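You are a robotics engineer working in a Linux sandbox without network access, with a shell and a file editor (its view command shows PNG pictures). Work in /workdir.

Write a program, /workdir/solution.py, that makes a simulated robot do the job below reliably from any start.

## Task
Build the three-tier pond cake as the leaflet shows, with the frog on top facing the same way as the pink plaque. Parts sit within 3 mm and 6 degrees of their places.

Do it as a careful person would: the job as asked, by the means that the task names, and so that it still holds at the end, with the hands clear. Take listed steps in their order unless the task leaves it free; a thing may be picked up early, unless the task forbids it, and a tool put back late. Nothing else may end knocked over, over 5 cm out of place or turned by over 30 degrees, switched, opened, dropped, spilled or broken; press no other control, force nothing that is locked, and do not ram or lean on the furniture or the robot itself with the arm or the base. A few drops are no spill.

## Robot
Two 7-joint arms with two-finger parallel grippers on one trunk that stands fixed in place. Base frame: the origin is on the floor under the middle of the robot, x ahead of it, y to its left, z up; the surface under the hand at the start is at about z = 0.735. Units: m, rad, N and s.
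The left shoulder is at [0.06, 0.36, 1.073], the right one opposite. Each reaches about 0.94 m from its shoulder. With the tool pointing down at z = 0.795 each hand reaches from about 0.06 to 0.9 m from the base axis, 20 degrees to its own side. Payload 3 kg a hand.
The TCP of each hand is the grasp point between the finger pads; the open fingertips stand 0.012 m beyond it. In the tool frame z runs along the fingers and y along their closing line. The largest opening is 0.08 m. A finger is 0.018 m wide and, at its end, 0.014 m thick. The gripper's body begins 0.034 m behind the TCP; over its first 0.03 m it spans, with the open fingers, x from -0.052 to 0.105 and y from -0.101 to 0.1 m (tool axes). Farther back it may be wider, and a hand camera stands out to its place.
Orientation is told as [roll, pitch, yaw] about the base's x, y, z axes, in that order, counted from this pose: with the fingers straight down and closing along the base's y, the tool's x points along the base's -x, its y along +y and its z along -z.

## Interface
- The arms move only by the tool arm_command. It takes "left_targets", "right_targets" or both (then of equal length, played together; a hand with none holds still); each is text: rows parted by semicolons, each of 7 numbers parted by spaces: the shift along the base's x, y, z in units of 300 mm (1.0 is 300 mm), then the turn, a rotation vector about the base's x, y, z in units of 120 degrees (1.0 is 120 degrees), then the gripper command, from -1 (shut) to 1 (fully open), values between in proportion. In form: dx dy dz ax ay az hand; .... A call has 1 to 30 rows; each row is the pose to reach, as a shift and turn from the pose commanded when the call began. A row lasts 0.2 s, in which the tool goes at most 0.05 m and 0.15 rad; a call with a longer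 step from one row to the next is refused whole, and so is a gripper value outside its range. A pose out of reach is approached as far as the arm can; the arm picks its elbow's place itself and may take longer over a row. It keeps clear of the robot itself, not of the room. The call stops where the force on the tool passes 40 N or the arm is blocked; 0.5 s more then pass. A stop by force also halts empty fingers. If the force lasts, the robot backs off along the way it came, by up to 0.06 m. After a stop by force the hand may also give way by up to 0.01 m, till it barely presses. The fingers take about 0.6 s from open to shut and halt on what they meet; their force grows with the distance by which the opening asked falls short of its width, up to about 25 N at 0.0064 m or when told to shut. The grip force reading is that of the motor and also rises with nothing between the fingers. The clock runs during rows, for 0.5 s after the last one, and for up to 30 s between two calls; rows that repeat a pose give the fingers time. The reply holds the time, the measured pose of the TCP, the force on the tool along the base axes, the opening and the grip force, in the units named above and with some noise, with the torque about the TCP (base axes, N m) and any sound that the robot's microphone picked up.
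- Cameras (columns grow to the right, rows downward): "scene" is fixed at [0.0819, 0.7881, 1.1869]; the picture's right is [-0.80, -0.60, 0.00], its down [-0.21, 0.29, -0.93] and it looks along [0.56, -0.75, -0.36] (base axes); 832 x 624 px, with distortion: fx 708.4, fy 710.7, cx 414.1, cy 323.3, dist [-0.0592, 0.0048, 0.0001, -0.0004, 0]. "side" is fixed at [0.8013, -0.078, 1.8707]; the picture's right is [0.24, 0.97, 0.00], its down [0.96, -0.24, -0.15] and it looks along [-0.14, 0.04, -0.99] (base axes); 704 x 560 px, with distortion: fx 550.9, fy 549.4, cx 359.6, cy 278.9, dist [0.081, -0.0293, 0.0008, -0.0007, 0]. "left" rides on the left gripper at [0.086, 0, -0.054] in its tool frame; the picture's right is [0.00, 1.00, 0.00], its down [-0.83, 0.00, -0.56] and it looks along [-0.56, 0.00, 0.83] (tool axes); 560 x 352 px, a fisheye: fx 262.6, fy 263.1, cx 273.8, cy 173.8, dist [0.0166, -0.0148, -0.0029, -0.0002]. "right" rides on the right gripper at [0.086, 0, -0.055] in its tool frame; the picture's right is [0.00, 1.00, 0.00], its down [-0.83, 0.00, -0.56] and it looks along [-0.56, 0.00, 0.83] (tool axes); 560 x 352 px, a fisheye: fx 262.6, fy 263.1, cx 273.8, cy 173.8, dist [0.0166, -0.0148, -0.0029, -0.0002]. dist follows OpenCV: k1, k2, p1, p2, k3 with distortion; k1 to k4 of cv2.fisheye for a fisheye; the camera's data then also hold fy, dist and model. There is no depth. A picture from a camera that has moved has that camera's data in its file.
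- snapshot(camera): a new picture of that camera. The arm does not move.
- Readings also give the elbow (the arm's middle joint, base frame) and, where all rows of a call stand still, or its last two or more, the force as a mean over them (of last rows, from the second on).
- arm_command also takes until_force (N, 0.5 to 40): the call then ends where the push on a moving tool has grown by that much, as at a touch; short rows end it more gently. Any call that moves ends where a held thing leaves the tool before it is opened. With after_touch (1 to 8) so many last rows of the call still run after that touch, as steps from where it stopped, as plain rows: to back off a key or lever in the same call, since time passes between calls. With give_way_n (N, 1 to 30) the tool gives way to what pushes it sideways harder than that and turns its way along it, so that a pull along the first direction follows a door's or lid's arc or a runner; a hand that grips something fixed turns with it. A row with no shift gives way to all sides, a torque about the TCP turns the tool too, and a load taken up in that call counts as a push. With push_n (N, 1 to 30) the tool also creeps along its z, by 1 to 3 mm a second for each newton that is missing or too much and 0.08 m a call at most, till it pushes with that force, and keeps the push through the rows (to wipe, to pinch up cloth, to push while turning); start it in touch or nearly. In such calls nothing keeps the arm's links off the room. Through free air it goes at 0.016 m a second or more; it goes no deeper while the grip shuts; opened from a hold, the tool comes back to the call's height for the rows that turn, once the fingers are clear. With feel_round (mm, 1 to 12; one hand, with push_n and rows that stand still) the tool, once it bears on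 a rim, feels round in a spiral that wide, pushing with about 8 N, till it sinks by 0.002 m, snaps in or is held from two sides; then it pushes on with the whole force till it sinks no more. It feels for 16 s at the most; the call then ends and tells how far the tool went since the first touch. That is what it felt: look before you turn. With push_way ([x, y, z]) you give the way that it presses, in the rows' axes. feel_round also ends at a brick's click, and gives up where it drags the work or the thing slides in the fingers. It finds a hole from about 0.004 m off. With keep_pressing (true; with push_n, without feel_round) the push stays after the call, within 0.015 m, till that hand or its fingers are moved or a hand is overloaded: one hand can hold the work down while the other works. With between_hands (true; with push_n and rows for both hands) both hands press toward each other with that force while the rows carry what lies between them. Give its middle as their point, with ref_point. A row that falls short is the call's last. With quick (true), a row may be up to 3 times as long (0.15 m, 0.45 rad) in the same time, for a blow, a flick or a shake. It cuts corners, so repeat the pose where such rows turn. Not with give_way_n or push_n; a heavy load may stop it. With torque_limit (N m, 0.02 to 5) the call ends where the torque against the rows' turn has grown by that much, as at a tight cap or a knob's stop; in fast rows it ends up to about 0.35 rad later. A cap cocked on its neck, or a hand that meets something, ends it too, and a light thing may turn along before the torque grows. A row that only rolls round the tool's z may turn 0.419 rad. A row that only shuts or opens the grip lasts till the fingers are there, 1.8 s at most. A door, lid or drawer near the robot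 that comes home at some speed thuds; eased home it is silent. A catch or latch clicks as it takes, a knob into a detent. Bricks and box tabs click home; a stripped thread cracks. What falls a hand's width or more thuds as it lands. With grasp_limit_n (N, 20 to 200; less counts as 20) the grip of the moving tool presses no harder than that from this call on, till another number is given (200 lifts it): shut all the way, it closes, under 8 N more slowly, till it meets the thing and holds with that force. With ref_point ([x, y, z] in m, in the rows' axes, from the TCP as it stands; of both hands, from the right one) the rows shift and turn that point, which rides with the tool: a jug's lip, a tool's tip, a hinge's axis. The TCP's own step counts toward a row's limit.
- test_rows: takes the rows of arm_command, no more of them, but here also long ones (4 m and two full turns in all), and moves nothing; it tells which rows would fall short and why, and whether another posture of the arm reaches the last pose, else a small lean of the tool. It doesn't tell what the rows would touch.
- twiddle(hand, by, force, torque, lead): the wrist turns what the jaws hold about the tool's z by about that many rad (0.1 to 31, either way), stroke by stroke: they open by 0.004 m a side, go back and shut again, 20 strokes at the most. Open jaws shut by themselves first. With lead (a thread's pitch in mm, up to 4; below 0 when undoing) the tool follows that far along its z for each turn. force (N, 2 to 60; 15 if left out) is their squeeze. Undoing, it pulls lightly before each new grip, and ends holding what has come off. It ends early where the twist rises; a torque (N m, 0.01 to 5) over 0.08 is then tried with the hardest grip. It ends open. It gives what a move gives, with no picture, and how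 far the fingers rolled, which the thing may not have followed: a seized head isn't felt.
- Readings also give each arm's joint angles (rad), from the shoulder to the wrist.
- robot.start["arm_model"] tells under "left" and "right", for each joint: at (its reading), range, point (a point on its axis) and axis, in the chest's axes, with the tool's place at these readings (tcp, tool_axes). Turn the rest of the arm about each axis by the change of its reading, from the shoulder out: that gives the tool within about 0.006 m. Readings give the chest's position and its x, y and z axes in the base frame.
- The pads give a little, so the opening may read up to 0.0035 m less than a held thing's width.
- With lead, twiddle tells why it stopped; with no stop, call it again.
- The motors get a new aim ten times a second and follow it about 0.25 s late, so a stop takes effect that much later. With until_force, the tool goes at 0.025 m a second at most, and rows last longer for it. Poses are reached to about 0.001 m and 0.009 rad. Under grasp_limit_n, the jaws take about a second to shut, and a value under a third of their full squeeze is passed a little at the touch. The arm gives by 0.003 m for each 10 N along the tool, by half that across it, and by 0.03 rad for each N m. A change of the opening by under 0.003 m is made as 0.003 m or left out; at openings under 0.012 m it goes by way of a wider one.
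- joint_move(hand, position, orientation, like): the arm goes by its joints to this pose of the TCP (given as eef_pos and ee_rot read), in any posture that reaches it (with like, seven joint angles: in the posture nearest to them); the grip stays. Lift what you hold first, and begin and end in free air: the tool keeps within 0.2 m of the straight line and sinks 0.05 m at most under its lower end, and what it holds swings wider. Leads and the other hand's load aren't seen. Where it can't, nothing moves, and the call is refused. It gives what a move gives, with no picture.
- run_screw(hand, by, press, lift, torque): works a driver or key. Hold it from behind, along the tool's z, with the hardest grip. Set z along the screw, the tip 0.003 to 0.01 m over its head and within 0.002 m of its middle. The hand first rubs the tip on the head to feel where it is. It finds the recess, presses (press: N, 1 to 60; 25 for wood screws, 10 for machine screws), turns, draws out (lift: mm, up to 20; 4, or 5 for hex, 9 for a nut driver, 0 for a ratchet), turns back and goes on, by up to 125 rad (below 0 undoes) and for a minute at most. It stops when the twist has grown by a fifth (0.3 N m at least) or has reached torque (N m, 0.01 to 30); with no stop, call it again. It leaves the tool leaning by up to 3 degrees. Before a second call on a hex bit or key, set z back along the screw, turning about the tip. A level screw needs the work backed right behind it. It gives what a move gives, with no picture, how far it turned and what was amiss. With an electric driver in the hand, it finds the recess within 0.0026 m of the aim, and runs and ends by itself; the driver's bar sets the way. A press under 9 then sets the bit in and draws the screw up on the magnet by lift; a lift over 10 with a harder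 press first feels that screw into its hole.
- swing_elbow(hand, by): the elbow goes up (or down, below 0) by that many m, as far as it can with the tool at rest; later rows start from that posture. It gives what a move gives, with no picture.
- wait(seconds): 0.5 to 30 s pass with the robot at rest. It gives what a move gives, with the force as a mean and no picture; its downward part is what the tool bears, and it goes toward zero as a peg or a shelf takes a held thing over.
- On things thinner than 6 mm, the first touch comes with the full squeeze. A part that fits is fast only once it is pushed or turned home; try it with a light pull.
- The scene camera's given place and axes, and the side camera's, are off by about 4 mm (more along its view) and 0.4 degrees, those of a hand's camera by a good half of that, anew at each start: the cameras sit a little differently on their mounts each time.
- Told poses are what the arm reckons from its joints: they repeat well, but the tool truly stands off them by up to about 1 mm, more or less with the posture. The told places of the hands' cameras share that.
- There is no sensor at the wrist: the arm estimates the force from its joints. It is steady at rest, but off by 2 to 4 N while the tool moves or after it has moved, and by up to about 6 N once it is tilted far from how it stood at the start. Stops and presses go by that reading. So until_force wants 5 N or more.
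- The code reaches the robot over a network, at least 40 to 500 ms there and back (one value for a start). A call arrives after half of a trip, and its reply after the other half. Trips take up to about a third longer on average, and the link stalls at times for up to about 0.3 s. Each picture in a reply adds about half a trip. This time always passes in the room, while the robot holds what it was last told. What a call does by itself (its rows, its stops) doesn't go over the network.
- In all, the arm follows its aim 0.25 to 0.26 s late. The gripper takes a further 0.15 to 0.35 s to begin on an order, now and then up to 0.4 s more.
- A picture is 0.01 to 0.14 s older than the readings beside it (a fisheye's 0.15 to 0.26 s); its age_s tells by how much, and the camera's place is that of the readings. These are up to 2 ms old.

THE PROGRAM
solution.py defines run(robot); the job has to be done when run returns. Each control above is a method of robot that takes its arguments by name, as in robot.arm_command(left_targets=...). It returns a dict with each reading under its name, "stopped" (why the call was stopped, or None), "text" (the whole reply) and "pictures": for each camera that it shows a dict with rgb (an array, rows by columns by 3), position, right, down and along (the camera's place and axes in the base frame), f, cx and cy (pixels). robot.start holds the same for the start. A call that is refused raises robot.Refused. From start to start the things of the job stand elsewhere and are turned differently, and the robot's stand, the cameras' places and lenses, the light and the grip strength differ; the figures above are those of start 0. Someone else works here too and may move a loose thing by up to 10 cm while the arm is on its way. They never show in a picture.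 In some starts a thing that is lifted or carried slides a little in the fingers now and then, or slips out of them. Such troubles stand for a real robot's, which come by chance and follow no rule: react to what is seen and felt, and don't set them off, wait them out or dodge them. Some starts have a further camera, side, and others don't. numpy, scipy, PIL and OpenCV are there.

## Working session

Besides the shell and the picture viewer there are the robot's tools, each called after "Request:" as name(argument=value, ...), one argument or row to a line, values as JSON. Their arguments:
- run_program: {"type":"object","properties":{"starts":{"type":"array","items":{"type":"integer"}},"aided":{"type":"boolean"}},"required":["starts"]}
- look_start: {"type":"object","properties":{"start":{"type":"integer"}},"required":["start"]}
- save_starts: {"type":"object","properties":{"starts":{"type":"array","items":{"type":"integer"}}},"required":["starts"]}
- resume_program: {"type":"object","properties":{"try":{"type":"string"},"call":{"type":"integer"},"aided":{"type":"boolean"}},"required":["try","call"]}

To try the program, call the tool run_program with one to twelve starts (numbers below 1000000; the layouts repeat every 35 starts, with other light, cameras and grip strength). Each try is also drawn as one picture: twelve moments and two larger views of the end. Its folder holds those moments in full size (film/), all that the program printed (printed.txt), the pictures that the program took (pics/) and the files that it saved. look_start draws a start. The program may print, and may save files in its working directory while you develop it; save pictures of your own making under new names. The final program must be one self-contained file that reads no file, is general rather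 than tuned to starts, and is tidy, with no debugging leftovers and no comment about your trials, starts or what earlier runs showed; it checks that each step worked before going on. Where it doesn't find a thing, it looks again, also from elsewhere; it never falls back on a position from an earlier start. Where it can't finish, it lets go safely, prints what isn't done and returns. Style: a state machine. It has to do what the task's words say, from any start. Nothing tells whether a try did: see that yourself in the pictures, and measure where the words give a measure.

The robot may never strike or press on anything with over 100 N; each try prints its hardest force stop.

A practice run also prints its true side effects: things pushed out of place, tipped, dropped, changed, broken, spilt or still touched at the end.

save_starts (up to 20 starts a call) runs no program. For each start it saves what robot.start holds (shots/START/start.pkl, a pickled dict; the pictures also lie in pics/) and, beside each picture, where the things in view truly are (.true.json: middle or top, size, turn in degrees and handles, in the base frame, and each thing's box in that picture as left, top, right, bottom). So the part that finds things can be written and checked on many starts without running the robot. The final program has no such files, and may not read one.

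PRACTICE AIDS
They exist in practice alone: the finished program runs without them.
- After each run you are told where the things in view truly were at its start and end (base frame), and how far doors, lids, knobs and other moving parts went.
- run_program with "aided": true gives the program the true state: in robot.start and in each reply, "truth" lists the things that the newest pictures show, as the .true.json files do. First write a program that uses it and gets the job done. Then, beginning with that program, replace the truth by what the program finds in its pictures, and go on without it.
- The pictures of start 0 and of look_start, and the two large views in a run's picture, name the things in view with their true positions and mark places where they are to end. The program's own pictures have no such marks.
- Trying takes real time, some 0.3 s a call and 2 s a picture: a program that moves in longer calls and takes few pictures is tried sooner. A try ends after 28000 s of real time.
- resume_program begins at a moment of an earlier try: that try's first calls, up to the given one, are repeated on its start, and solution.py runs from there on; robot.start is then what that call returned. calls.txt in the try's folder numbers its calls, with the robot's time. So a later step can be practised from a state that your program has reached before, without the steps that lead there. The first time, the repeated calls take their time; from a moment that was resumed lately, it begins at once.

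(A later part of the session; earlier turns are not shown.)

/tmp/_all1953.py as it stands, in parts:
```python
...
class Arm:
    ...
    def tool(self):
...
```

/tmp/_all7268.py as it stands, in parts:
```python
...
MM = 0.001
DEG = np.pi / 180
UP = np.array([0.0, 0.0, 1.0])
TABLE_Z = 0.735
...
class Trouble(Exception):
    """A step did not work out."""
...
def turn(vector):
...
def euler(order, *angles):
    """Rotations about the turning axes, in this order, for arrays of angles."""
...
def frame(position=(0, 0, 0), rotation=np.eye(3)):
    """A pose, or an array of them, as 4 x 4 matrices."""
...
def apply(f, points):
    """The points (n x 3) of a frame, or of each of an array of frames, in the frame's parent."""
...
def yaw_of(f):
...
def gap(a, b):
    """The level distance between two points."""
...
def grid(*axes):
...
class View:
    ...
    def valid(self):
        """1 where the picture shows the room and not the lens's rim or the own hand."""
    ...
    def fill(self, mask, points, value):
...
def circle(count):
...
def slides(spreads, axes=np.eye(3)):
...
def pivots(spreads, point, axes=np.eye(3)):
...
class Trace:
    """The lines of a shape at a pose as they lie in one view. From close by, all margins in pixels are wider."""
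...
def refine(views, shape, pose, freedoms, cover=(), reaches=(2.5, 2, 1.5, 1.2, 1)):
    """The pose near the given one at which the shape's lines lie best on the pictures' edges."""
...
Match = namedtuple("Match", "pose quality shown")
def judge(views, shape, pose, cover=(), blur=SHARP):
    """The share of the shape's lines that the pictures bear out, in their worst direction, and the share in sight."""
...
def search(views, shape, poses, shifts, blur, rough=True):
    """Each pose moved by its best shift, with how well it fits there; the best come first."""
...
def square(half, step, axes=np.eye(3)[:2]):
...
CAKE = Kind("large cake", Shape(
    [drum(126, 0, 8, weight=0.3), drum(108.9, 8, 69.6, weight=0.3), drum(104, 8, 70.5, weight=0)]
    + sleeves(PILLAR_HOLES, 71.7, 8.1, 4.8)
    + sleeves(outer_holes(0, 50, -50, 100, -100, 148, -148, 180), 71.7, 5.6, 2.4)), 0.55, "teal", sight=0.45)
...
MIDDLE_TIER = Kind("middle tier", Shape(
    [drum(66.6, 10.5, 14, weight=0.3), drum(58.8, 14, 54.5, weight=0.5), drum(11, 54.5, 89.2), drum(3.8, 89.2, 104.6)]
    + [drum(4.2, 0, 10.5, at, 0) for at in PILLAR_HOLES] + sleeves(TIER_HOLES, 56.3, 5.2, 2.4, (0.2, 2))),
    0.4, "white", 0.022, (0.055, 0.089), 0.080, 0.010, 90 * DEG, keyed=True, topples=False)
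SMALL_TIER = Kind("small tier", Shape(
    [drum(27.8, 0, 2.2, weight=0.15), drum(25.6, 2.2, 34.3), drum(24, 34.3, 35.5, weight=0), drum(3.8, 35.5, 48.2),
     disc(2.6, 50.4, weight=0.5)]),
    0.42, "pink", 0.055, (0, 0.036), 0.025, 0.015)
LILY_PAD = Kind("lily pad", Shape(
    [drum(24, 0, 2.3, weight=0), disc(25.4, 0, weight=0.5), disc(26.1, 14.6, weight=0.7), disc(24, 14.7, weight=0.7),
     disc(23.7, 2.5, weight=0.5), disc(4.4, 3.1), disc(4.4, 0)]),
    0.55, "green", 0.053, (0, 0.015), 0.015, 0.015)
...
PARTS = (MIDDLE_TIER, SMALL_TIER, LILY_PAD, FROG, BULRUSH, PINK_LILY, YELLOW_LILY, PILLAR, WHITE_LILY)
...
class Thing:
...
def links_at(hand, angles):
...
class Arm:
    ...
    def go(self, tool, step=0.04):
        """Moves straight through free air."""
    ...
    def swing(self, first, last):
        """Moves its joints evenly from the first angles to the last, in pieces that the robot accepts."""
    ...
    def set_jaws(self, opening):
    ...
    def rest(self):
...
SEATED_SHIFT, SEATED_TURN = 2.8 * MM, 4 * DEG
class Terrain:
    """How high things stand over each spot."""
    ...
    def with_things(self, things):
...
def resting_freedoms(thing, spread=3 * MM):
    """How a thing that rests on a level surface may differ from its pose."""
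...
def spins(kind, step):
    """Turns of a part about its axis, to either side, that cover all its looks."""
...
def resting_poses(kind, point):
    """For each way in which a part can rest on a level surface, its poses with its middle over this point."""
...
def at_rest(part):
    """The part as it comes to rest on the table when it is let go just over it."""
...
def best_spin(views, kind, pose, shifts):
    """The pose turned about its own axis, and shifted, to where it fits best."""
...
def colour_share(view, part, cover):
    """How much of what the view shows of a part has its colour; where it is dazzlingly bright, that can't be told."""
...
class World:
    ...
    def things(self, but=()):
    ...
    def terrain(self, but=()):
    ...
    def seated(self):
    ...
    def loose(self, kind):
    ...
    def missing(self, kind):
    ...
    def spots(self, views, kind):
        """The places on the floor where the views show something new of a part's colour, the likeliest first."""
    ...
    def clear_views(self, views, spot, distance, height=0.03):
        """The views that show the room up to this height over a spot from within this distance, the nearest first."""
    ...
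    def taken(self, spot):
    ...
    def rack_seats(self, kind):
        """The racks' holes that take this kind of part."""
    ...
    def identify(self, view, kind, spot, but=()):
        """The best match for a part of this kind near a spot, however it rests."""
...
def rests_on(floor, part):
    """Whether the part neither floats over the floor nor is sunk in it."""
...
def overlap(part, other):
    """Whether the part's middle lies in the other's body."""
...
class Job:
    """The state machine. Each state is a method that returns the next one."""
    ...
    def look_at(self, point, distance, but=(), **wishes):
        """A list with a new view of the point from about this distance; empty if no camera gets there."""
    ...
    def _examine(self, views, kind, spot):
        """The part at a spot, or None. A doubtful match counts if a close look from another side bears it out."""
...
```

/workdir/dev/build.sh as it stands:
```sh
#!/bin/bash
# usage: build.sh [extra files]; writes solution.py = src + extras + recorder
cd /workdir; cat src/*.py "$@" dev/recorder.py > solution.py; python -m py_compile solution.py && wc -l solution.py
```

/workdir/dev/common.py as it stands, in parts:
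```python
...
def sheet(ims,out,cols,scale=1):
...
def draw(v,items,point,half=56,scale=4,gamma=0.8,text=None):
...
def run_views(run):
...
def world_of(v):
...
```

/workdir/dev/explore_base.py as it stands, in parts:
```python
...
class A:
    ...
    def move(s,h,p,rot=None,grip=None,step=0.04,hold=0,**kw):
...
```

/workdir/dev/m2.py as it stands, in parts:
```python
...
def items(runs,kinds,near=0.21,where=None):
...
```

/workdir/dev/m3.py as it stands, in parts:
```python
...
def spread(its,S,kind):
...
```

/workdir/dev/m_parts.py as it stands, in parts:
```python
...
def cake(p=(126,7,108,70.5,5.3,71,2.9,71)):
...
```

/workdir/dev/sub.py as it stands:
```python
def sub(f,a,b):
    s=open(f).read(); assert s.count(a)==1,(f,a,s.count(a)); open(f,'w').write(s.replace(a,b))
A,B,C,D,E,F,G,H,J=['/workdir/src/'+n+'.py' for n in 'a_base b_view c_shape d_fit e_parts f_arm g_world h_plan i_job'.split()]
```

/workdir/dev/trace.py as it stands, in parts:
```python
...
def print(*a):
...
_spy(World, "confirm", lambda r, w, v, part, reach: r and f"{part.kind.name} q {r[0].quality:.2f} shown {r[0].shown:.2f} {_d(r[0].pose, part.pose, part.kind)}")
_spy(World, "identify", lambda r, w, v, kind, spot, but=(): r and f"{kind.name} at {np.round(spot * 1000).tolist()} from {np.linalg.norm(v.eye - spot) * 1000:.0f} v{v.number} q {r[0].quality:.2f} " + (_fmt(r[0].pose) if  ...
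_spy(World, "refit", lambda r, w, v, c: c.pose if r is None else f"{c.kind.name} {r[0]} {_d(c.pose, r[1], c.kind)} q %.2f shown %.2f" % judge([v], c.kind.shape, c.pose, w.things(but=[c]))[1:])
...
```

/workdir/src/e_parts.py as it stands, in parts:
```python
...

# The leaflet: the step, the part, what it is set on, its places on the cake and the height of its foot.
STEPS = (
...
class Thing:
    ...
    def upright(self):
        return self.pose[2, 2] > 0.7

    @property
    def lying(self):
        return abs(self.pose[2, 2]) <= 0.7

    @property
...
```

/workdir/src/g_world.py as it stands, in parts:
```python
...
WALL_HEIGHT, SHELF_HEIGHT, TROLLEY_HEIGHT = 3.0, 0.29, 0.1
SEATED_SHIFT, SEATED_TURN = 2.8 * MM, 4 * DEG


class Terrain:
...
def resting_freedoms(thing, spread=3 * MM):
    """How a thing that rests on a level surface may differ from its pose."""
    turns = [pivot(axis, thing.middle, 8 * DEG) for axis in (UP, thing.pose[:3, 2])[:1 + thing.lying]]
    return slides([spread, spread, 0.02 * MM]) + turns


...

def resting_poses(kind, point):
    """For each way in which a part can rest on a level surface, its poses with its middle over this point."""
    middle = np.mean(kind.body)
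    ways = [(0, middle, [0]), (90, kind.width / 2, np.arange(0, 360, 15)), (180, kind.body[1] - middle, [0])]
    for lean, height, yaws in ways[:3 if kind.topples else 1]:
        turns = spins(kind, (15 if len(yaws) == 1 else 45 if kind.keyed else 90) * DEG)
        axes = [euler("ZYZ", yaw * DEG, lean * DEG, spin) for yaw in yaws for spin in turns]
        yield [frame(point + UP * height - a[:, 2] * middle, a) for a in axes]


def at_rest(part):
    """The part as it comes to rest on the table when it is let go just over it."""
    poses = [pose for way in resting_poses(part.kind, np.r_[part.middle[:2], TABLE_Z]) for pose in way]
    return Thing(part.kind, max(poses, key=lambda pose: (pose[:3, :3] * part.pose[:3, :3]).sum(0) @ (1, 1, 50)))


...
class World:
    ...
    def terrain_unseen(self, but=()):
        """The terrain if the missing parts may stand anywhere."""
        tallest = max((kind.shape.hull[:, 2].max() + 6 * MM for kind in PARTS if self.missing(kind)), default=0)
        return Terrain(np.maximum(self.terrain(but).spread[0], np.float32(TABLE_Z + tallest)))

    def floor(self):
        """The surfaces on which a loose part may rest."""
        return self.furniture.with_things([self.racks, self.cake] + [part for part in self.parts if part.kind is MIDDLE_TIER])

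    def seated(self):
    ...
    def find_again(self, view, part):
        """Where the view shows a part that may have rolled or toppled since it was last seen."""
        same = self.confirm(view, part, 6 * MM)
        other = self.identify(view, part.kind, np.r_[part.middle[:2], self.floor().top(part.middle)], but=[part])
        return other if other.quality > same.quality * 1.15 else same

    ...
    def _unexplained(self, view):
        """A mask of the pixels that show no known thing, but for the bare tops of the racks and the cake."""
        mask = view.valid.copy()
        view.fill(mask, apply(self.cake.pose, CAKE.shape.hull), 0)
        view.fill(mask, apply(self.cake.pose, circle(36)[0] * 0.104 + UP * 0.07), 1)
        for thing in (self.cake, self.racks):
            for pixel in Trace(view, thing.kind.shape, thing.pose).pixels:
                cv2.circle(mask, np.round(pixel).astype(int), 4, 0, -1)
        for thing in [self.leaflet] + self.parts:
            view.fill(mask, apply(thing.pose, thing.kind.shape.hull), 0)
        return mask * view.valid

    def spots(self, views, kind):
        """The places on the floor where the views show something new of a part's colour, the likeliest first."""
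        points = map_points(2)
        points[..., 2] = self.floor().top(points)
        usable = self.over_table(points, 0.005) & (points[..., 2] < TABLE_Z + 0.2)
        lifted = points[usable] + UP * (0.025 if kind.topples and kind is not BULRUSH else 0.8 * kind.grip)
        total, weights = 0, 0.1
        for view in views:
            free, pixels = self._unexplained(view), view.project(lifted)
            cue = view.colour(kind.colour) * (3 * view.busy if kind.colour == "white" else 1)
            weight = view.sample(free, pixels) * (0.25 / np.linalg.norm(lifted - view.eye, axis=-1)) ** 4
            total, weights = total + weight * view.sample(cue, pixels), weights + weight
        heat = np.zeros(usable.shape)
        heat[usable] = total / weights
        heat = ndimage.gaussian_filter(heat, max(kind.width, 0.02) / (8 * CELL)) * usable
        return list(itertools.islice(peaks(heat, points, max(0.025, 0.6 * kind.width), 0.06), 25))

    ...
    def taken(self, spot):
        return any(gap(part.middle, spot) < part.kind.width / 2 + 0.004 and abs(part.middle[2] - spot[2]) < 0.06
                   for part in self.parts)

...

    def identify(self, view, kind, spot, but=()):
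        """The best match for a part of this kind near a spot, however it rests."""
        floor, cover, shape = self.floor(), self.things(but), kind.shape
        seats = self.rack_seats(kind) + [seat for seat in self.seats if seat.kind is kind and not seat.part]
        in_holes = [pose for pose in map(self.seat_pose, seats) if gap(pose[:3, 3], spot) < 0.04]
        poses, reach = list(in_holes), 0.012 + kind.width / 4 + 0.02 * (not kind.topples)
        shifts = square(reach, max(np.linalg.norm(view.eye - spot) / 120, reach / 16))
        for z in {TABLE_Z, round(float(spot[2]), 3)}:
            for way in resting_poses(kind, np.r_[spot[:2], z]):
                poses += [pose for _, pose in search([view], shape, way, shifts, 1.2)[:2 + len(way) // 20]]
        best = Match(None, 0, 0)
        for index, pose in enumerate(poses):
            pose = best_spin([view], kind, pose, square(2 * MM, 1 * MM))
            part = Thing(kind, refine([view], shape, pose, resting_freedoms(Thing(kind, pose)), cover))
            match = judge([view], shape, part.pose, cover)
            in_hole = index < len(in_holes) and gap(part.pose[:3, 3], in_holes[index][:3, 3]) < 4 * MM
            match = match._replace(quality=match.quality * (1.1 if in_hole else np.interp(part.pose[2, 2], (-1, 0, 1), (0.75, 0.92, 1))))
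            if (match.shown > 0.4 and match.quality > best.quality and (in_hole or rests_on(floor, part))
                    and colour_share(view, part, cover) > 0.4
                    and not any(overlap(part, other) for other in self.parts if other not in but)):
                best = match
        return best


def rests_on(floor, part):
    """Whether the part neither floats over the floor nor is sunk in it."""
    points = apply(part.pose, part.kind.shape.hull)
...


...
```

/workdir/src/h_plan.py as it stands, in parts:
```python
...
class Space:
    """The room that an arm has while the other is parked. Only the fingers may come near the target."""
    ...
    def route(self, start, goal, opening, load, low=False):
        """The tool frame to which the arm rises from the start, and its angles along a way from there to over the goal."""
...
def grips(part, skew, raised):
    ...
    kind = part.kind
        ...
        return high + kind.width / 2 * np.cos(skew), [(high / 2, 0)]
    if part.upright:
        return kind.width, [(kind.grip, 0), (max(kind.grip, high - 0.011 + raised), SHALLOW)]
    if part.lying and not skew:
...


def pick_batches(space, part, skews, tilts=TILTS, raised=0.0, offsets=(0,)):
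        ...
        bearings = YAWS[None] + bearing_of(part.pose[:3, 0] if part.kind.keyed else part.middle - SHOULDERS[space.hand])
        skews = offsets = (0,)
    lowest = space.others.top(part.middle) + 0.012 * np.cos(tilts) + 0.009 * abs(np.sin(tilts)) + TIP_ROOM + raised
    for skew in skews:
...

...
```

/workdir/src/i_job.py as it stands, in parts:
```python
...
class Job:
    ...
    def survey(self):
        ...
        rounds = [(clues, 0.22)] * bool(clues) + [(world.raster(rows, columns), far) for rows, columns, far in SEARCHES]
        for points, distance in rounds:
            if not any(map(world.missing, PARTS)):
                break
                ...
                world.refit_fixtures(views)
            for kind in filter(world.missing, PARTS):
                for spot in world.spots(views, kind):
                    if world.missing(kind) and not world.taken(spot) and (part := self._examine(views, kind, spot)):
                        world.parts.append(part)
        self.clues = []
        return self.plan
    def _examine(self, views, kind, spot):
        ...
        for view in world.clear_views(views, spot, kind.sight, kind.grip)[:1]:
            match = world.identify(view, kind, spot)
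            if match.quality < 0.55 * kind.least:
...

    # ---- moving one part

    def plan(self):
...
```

```bash
cd /workdir; export OPENBLAS_NUM_THREADS=1; PYTHONPATH=dev python - <<'EOF'
from sub import *
sub(E,'''        return self.pose[2, 2] > 0.7
''','''        return self.pose[2, 2] > 0.98
''')
sub(E,'''        return abs(self.pose[2, 2]) <= 0.7
''','''        """Whether its axis is so far off the vertical that the jaws must close square to it."""
        return abs(self.pose[2, 2]) <= 0.98

    @property
    def propped(self):
        """Whether it leans on something."""
        return 0.06 < abs(self.pose[2, 2]) < 0.998
''')
sub(G,'''    """How a thing that rests on a level surface may differ from its pose."""
''','''    """How a thing at rest may differ from its pose."""
    if thing.propped:
        return slides([spread] * 3) + pivots([4 * DEG] * 3, thing.middle)
''')
s=open(G).read()
i=s.index('def resting_poses('); j=s.index('def at_rest(')
s=s[:i]+'''def resting_poses(kind, point, leans=None):
    """For each lean of a part (if none are given: on a level surface), its poses with its middle over this point."""
    middle = np.mean(kind.body)
    rims = [(0, 0)] + [(kind.width / 2, end) for end in kind.body] + [(kind.footprint, kind.pin)] * (not kind.topples)
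    for lean in leans or ((0, 90, 180) if kind.topples else (0,)):
        height = max(radius * np.sin(lean * DEG) + (middle - z) * np.cos(lean * DEG) for radius, z in rims)
        yaws = np.arange(0, 360, 15) if lean % 180 else [0]
        turns = spins(kind, (15 if len(yaws) == 1 else 45 if kind.keyed else 90) * DEG)
        axes = [euler("ZYZ", yaw * DEG, lean * DEG, spin) for yaw in yaws for spin in turns]
        yield [frame(point + UP * height - a[:, 2] * middle, a) for a in axes]


def propped_poses(view, kind, point, shifts):
    """The likeliest poses near this point for a part that leans on something."""
    poses = [pose for way in resting_poses(kind, point, PROPPED_LEANS) for pose in way]
    for _, pose in search([view], kind.shape, poses, shifts[::2], 3.0)[:8]:
        for step, blur in ((5, 2.0), (2, 1.2)):
            middle = Thing(kind, pose).middle
            sight, ticks = middle - view.eye, np.arange(-3, 4) * step
            nearby = (grid(ticks, ticks, ticks * 2) / 700).reshape(-1, 3) @ np.linalg.svd(sight[None])[2][::-1] * np.linalg.norm(sight)
            tips = square(2 * step * DEG, step * DEG, pose[:3, :2].T)
            pose = search([view], kind.shape, [frame(middle, turn(tip)) @ frame(-middle) @ pose for tip in tips], nearby, blur)[0][1]
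        yield pose


'''+s[j:]
open(G,'w').write(s)
sub(G,"SEATED_SHIFT, SEATED_TURN = 2.8 * MM, 4 * DEG\n","SEATED_SHIFT, SEATED_TURN = 2.8 * MM, 4 * DEG\nPROPPED_LEANS = (15, 30, 45, 60, 75, 105, 120, 135, 150, 165)\n")
sub(G,'''    def identify(self, view, kind, spot, but=()):
        """The best match for a part of this kind near a spot, however it rests."""''','''    def identify(self, view, kind, spot, but=(), propped=False):
        """The best match for a part of this kind near a spot: in a hole, on a level surface or, if asked for, propped."""''')
sub(G,'''                poses += [pose for _, pose in search([view], shape, way, shifts, 1.2)[:2 + len(way) // 20]]
''','''                poses += [pose for _, pose in search([view], shape, way, shifts, 1.2)[:2 + len(way) // 20]]
            poses += propped_poses(view, kind, np.r_[spot[:2], z], shifts) if propped else ()
''')
sub(G,'''            match = match._replace(quality=match.quality * (1.1 if in_hole else np.interp(part.pose[2, 2], (-1, 0, 1), (0.75, 0.92, 1))))
''','''            likely = 1.1 if in_hole else np.interp(part.pose[2, 2], (-1, 0, 1), (0.75, 0.92, 1)) - 0.1 * part.propped
            match = match._replace(quality=match.quality * likely)
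''')
sub(H,'''    if part.upright:
        return kind.width''','''    if part.upright or not kind.topples:
        return kind.width''')
sub(H,'''        skews = offsets = (0,)
''','''    if not (part.lying and part.kind.topples):
        skews = offsets = (0,)
''')
sub('dev/trace.py','lambda r, w, v, kind, spot, but=(): r and f"{kind.name} at','lambda r, w, v, kind, spot, but=(), propped=False: r and f"{\'P \' * propped}{kind.name} at')
EOF
cd dev; sed -n 70,90p common.py; python - <<'EOF'
from common import *
V,L=run_views('019_start22')
ims=[]
for c,spot in ((370,(0.781,0.097)),(370,(0.749,0.105)),(374,(0.789,0.073)),(379,(0.789,0.073)),(391,(0.781,0.089))):
    v=V[c]; W=world_of(v); t=time.time()
    m=W.identify(v,MIDDLE_TIER,np.r_[spot,TABLE_Z],propped=True)
    print(c,round(time.time()-t,1),round(m.quality,2),round(m.shown,2),m.pose is not None and (np.round(apply(m.pose,UP[None]*0.052)*1000),np.round(m.pose[:3,2],2)))
    if m.pose is not None: ims.append(draw(v,[(MIDDLE_TIER.shape,m.pose)],Thing(MIDDLE_TIER,m.pose).middle,100,2,text=c))
sheet(ims,'tmp.png',3)
EOF
```

```text
def world_of(v):
    W=World(*v.things[:3]); W.parts=v.things[3:]; W.open_seats(); return W
def calls(L,a,b):
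    for i in range(a,b):
        n,kw,r,tag=L[i]
        if n=='snapshot': print(i,'snap',kw['camera'],tag); continue
        if 'refused' in r: print(i,n,kw,r); continue
        h=kw.get('hand') or ('left' if 'left_targets' in kw else 'right')
        rows=kw.get(h+'_targets','').split(';')
        print(i,n[:5],tag and tag[0],h[0],len(rows),{k:v for k,v in kw.items() if k in('until_force',)},f"t{r['t']:.1f}",np.round(np.array(r[h+'_eef_pos'])*1000,1),np.round(r[h+'_ee_rot'],3),'F',np.round(r[h+'_ft_force'],1),f"o{r[h+'_opening']*1000:.1f}",r.get('stopped') or '')
370 2.8 0.41 0.92 (array([[765.,  65., 759.]]), array([ 0.06, -0.32, -0.94]))
370 2.1 0.34 0.97 (array([[761.,  69., 764.]]), array([ 0.02, -0.3 , -0.95]))
374 2.8 0.83 0.55 (array([[770.,  43., 773.]]), array([ 0.24, -0.91, -0.33]))
379 2.3 0.58 0.86 (array([[771.,  78., 810.]]), array([0.43, 0.45, 0.79]))
391 2.3 0 0 False
```

View /workdir/pics/tmp.png

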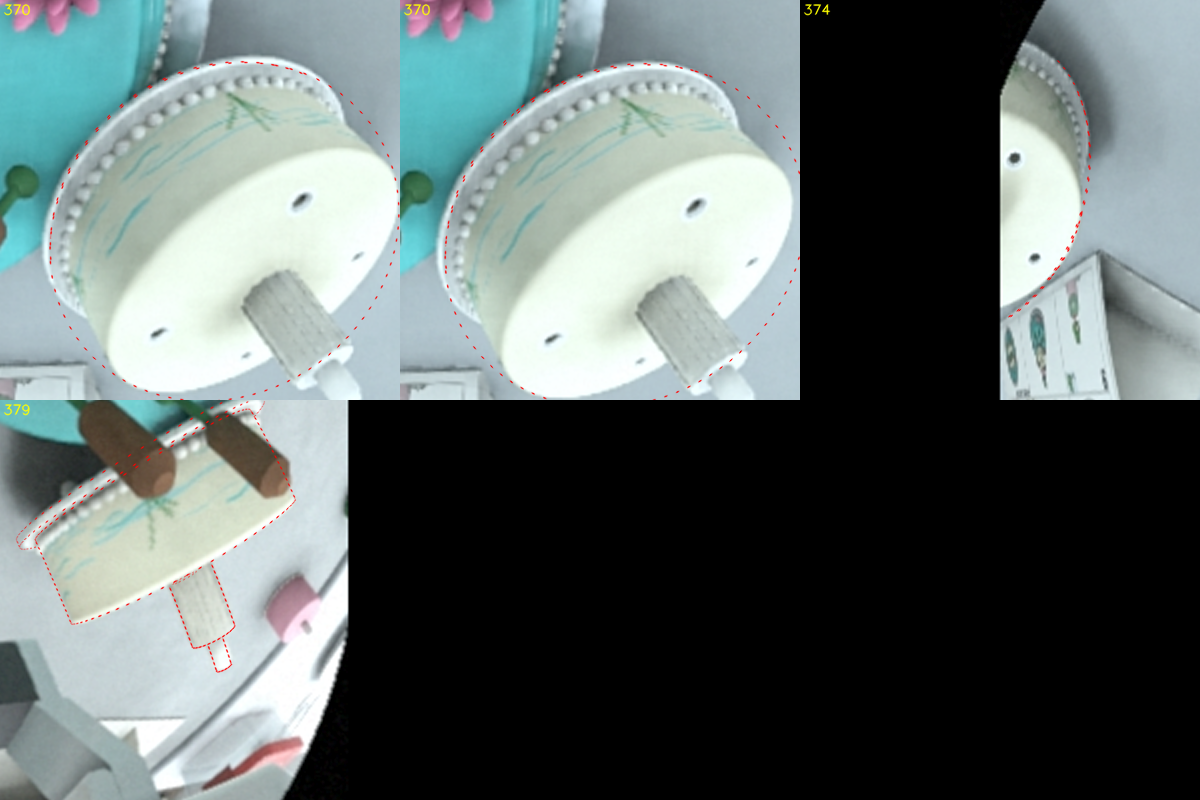

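```bash
cd /workdir; export OPENBLAS_NUM_THREADS=1; PYTHONPATH=dev python - <<'EOF'
from sub import *
s=open(G).read()
i=s.index('def propped_poses('); j=s.index('def at_rest(')
s=s[:i]+'''def propped_poses(views, kind, point):
    """The likeliest poses near this point for a part that leans on something."""
    leans = [lean for lean in range(15, 180 if kind.topples else 120, 15) if lean != 90]
    poses, reach = [pose for way in resting_poses(kind, point, leans) for pose in way], 0.012 + 0.8 * kind.footprint
    for _, pose in search(views, kind.shape, poses, square(reach, reach / 14), 3.0)[:10]:
        for step, blur in ((5, 2.0), (2, 1.2)):
            middle, ticks = Thing(kind, pose).middle, np.arange(-3, 4) * step * reach / 150
            tipped = [frame(middle, turn(tip)) @ frame(-middle) @ pose for tip in square(2 * step * DEG, step * DEG, pose[:3, :2].T)]
            pose = search(views, kind.shape, tipped, grid(ticks, ticks, ticks).reshape(-1, 3), blur)[0][1]
        yield pose


'''+s[j:]
i=s.index('    def identify('); j=s.index('def rests_on(')
s=s[:i]+'''    def identify(self, views, kind, spot, but=(), propped=False):
        """The best match for a part of this kind near a spot: in a hole, on a level surface or, if asked for, propped."""
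        floor, cover, shape = self.floor(), self.things(but), kind.shape
        seats = self.rack_seats(kind) + [seat for seat in self.seats if seat.kind is kind and not seat.part]
        in_holes = [pose for pose in map(self.seat_pose, seats) if gap(pose[:3, 3], spot) < 0.04]
        poses, reach = list(in_holes), 0.012 + kind.width / 4 + 0.02 * (not kind.topples)
        shifts = square(reach, max(np.linalg.norm(views[0].eye - spot) / 120, reach / 16))
        for z in {TABLE_Z, round(float(spot[2]), 3)}:
            for way in resting_poses(kind, np.r_[spot[:2], z]):
                poses += [pose for _, pose in search(views, shape, way, shifts, 1.2)[:2 + len(way) // 20]]
            poses += propped_poses(views, kind, np.r_[spot[:2], z]) if propped else ()
        best = Match(None, 0, 0)
        for index, pose in enumerate(poses):
            pose = best_spin(views, kind, pose, square(2 * MM, 1 * MM))
            part = Thing(kind, refine(views, shape, pose, resting_freedoms(Thing(kind, pose)), cover))
            match = judge(views, shape, part.pose, cover)
            in_hole = index < len(in_holes) and gap(part.pose[:3, 3], in_holes[index][:3, 3]) < 4 * MM
            likely = 1.1 if in_hole else np.interp(part.pose[2, 2], (-1, 0, 1), (0.75, 0.92, 1)) - 0.1 * part.propped
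            match = match._replace(quality=match.quality * likely)
            if (match.shown > 0.4 and match.quality > best.quality and (in_hole or rests_on(floor, part))
                    and colour_share(views[0], part, cover) > 0.4
                    and not any(overlap(part, other) for other in self.parts if other not in but)):
                best = match
        return best


'''+s[j:]
s=s.replace("PROPPED_LEANS = (15, 30, 45, 60, 75, 105, 120, 135, 150, 165)\n","")
open(G,'w').write(s)
sub(G,"self.identify(view, part.kind,","self.identify([view], part.kind,")
s=open(J).read().replace("world.identify(view, kind, spot)","world.identify([view], kind, spot)"); open(J,'w').write(s)
sub(J,'''        for points, distance in rounds:
''','''        for index, (points, distance) in enumerate(rounds):
''')
sub(J,'''            for kind in filter(world.missing, PARTS):
                for spot in world.spots(views, kind):
                    if world.missing(kind) and not world.taken(spot) and (part := self._examine(views, kind, spot)):
                        world.parts.append(part)
''','''            for examine, kind in itertools.product((self._examine, self._examine_propped)[:index + 1], PARTS):
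                for spot in world.spots(views, kind) if world.missing(kind) else ():
                    if world.missing(kind) and not world.taken(spot) and (part := examine(views, kind, spot)):
                        world.parts.append(part)
''')
sub(J,'''    # ---- moving one part
''','''    def _examine_propped(self, views, kind, spot):
        """The part that leans on something at a spot, or None. It takes views from several sides to tell how it leans."""
        for look in range(3):
            near = self.world.clear_views(views, spot, kind.sight, kind.grip)[:3]
            if near:
                match = self.world.identify(near, kind, spot, propped=True)
                if match.quality < 0.55 * kind.least:
                    break
                if look and len(near) > 1 and match.quality > kind.least:
                    return Thing(kind, match.pose)
                spot = np.r_[Thing(kind, match.pose).middle[:2], spot[2]]
            if look < 2:
                views += self.look_at(spot + UP * 0.025, 0.13 if kind.topples else 0.2, yaw=yaw_of(self.arm.tool) + np.pi / 2)
        return None

    # ---- moving one part
''')
sub('dev/trace.py','{np.linalg.norm(v.eye - spot) * 1000:.0f} v{v.number}','{np.linalg.norm(v[0].eye - spot) * 1000:.0f} v{[x.number for x in v]}')
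EOF
cd dev; python - <<'EOF'
from common import *
V,L=run_views('019_start22')
ims=[]
vs=[v for c,v in V.items() if 367<c<395]; W=world_of(vs[-1]); print([v.call for v in vs])
for spot in W.spots(vs,MIDDLE_TIER)[:12]:
    near=W.clear_views(vs,spot,MIDDLE_TIER.sight,MIDDLE_TIER.grip)[:3]; t=time.time()
    if not near: continue
    m=W.identify(near,MIDDLE_TIER,spot,propped=True)
    print(np.round(spot*1000),[v.call for v in near],round(time.time()-t,1),round(m.quality,2),round(m.shown,2),m.pose is not None and (np.round(apply(m.pose,UP[None]*0.052)*1000),np.round(m.pose[:3,2],2)))
EOF
```

```text
[370, 374, 379, 382, 385, 388, 391, 394]
[705.  89. 735.] [370, 394] 6.1 0.67 1.0 (array([[770.,  85., 809.]]), array([0.41, 0.42, 0.81]))
[749.  21. 743.] [370] 5.5 0.29 0.65 (array([[781., -38., 831.]]), array([ 0.9 , -0.23,  0.37]))
[729. -31. 807.] [379, 370, 391] 17.6 0.15 0.67 (array([[741., -42., 877.]]), array([-0.06,  0.99,  0.11]))
[921.  77. 735.] [374, 370] 5.0 0.12 1.0 (array([[925.,  49., 794.]]), array([ 0.01, -0.99, -0.13]))
[925. 177. 735.] [374] 2.5 0.22 0.94 (array([[892., 192., 815.]]), array([ 0.4 , -0.76,  0.52]))
[665. -23. 806.] [391, 394] 11.3 0.28 0.75 (array([[703., -28., 882.]]), array([ 0.58, -0.01,  0.82]))
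[801. 193. 735.] [374, 370] 5.8 0.12 0.87 (array([[824., 169., 807.]]), array([-0.52, -0.33,  0.79]))
[713. 113. 735.] [370, 394] 6.3 0.67 1.0 (array([[770.,  85., 809.]]), array([0.41, 0.42, 0.81]))
[937.  25. 735.] [379, 370, 374] 8.0 0.16 1.0 (array([[886.,  13., 802.]]), array([0.6 , 0.06, 0.8 ]))
[725.  45. 743.] [370] 6.2 0.7 1.0 (array([[770.,  85., 809.]]), array([0.41, 0.42, 0.81]))
[789.  73. 735.] [370, 379] 6.3 0.54 1.0 (array([[771.,  85., 808.]]), array([0.41, 0.42, 0.81]))
[737. -55. 806.] [379, 370, 391] 17.7 0.14 0.93 (array([[780., -64., 811.]]), array([0.71, 0.04, 0.71]))
```

```bash
cd /workdir; export OPENBLAS_NUM_THREADS=1; PYTHONPATH=dev python - <<'EOF'
from sub import *
sub(E,'''# The leaflet: the step''','''# The level tops on which a part may come to lie: their radius and height.
TOPS = {CAKE: (104, 70), MIDDLE_TIER: (55, 54.5), SMALL_TIER: (24, 35.5), LILY_PAD: (23, 2.5)}

# The leaflet: the step''')
sub(G,'''        return Terrain(np.maximum(self.terrain(but).spread[0], np.float32(TABLE_Z + tallest)))

    def floor(self):
        """The surfaces on which a loose part may rest."""
        return self.furniture.with_things([self.racks, self.cake] + [part for part in self.parts if part.kind is MIDDLE_TIER])
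''','''        floor = self.floor() if self.parts else self.furniture
        return Terrain(np.maximum(self.terrain(but).spread[0], floor.spread[0] + np.float32(tallest)))

    def tiers(self):
        """The cake and the parts with a level top that sit on it, from the bottom up."""
        return [self.cake] + [part for part in self.seated() if part.kind in TOPS]

    def floor(self):
        """The surfaces on which a loose part may rest."""
        return self.furniture.with_things([self.racks] + self.tiers())
''')
sub(G,'''but for the bare tops of the racks and the cake."""
        mask = view.valid.copy()
        view.fill(mask, apply(self.cake.pose, CAKE.shape.hull), 0)
        view.fill(mask, apply(self.cake.pose, circle(36)[0] * 0.104 + UP * 0.07), 1)
        for thing in (self.cake, self.racks):
            for pixel in Trace(view, thing.kind.shape, thing.pose).pixels:
                cv2.circle(mask, np.round(pixel).astype(int), 4, 0, -1)
        for thing in [self.leaflet] + self.parts:
''','''but for the bare tops of the racks and the tiers."""
        mask = view.valid.copy()
        for tier in self.tiers():
            radius, height = TOPS[tier.kind]
            view.fill(mask, apply(tier.pose, tier.kind.shape.hull), 0)
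            view.fill(mask, apply(tier.pose, (circle(36)[0] * radius + UP * height) * MM), 1)
        for thing in [self.racks] + self.tiers():
            for pixel in Trace(view, thing.kind.shape, thing.pose).pixels:
                cv2.circle(mask, np.round(pixel).astype(int), 4, 0, -1)
        for thing in self.things(but=[self.racks] + self.tiers()):
''')
sub(G,"(points[..., 2] < TABLE_Z + 0.2)","(points[..., 2] < TABLE_Z + 0.24)")
sub(G,'''abs(part.middle[2] - spot[2]) < 0.06
                   for part in self.parts)''','''abs(part.middle[2] - spot[2]) < 0.06
                   for part in self.parts if part not in self.tiers())''')
EOF
grep -n "floor" src/*.py
```

```text
src/g_world.py:212:        """Points on the floor all over the table in front of the leaflet, in a winding order."""
src/g_world.py:217:        points[..., 2] = self.floor().top(points)
src/g_world.py:229:        floor = self.floor() if self.parts else self.furniture
src/g_world.py:230:        return Terrain(np.maximum(self.terrain(but).spread[0], floor.spread[0] + np.float32(tallest)))
src/g_world.py:236:    def floor(self):
src/g_world.py:304:        other = self.identify([view], part.kind, np.r_[part.middle[:2], self.floor().top(part.middle)], but=[part])
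src/g_world.py:360:        """The places on the floor where the views show something new of a part's colour, the likeliest first."""
src/g_world.py:362:        points[..., 2] = self.floor().top(points)
src/g_world.py:397:        floor, cover, shape = self.floor(), self.things(but), kind.shape
src/g_world.py:414:            if (match.shown > 0.4 and match.quality > best.quality and (in_hole or rests_on(floor, part))
src/g_world.py:421:def rests_on(floor, part):
src/g_world.py:422:    """Whether the part neither floats over the floor nor is sunk in it."""
src/g_world.py:424:    over = points[:, 2] - floor.top(points)
src/i_job.py:143:        clues = [np.r_[clue[:2], world.floor().top(clue)] for clue in self.clues]
```

```bash
cd /workdir; export OPENBLAS_NUM_THREADS=1; PYTHONPATH=dev python - <<'EOF'
from sub import *
sub(G,'''        """The cake and the parts with a level top that sit on it, from the bottom up."""
        return [self.cake] + [part for part in self.seated() if part.kind in TOPS]
''','''        """The things with a level top on which a part may have come to lie, from the bottom up."""
        waiting = [part for part in self.loose(MIDDLE_TIER) if part.upright]
        return [self.cake] + waiting + [part for part in self.seated() if part.kind in TOPS]
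''')
EOF
cat > dev/drops.py <<'EOF'


# ---- development only: lets parts go on their way, to practise the recovery
_DROP = np.random.default_rng(int(_tm.time() * 1000) % 100000)
_DROPPED = []
_route = Job._follow_route
DROP_CHANCE = {"pillar": 0.15, "bulrush": 0.3, "pink lily": 0.15, "yellow lily": 0.15, "white lily": 0.2, "middle tier": 0.3, "small tier": 0.6, "lily pad": 0.6, "frog": 0.7}


def _dropping_route(self, hand, goal, terrain, opening):
    arm = self.arms[hand]
    if self.carried and hand == self.move.hand and self.move.seat and self.move.seat.step and self.move.part.kind not in _DROPPED \
            and _DROP.random() < DROP_CHANCE[self.move.part.kind.name]:
        _DROPPED.append(self.move.part.kind)
        self.arm = arm
        start, angles = Space(hand, terrain).route(arm.tool, goal, arm.opening, apply(self.grip, self.move.part.kind.shape.hull), low=self.move.part.kind.topples)
        arm.go(start)
        path = np.concatenate([np.linspace(a, b, 20) for a, b in zip(angles, angles[1:])])
        run = np.r_[0, np.cumsum(np.linalg.norm(np.diff(links_at(hand, path).tool[:, :3, 3], axis=0), axis=1))]
        share = _DROP.random() ** 1.5 * 0.95
        k = np.searchsorted(run, share * run[-1])
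        for leg in range(k // 20 + 1):
            arm.swing(angles[leg], angles[leg + 1] if leg < k // 20 else path[k])
        print(f"DROP {self.move.part.kind.name} share {share:.2f} from {np.round((arm.tool @ self.grip)[:3, 3] * 1000).tolist()}")
        arm.set_jaws(self.move.opening)
        arm.set_jaws(0)
        raise Trouble("dropped for practice")
    return _route(self, hand, goal, terrain, opening)


Job._follow_route = _dropping_route
EOF
dev/build.sh dev/trace.py dev/drops.py
```

```text
2261 solution.py
```

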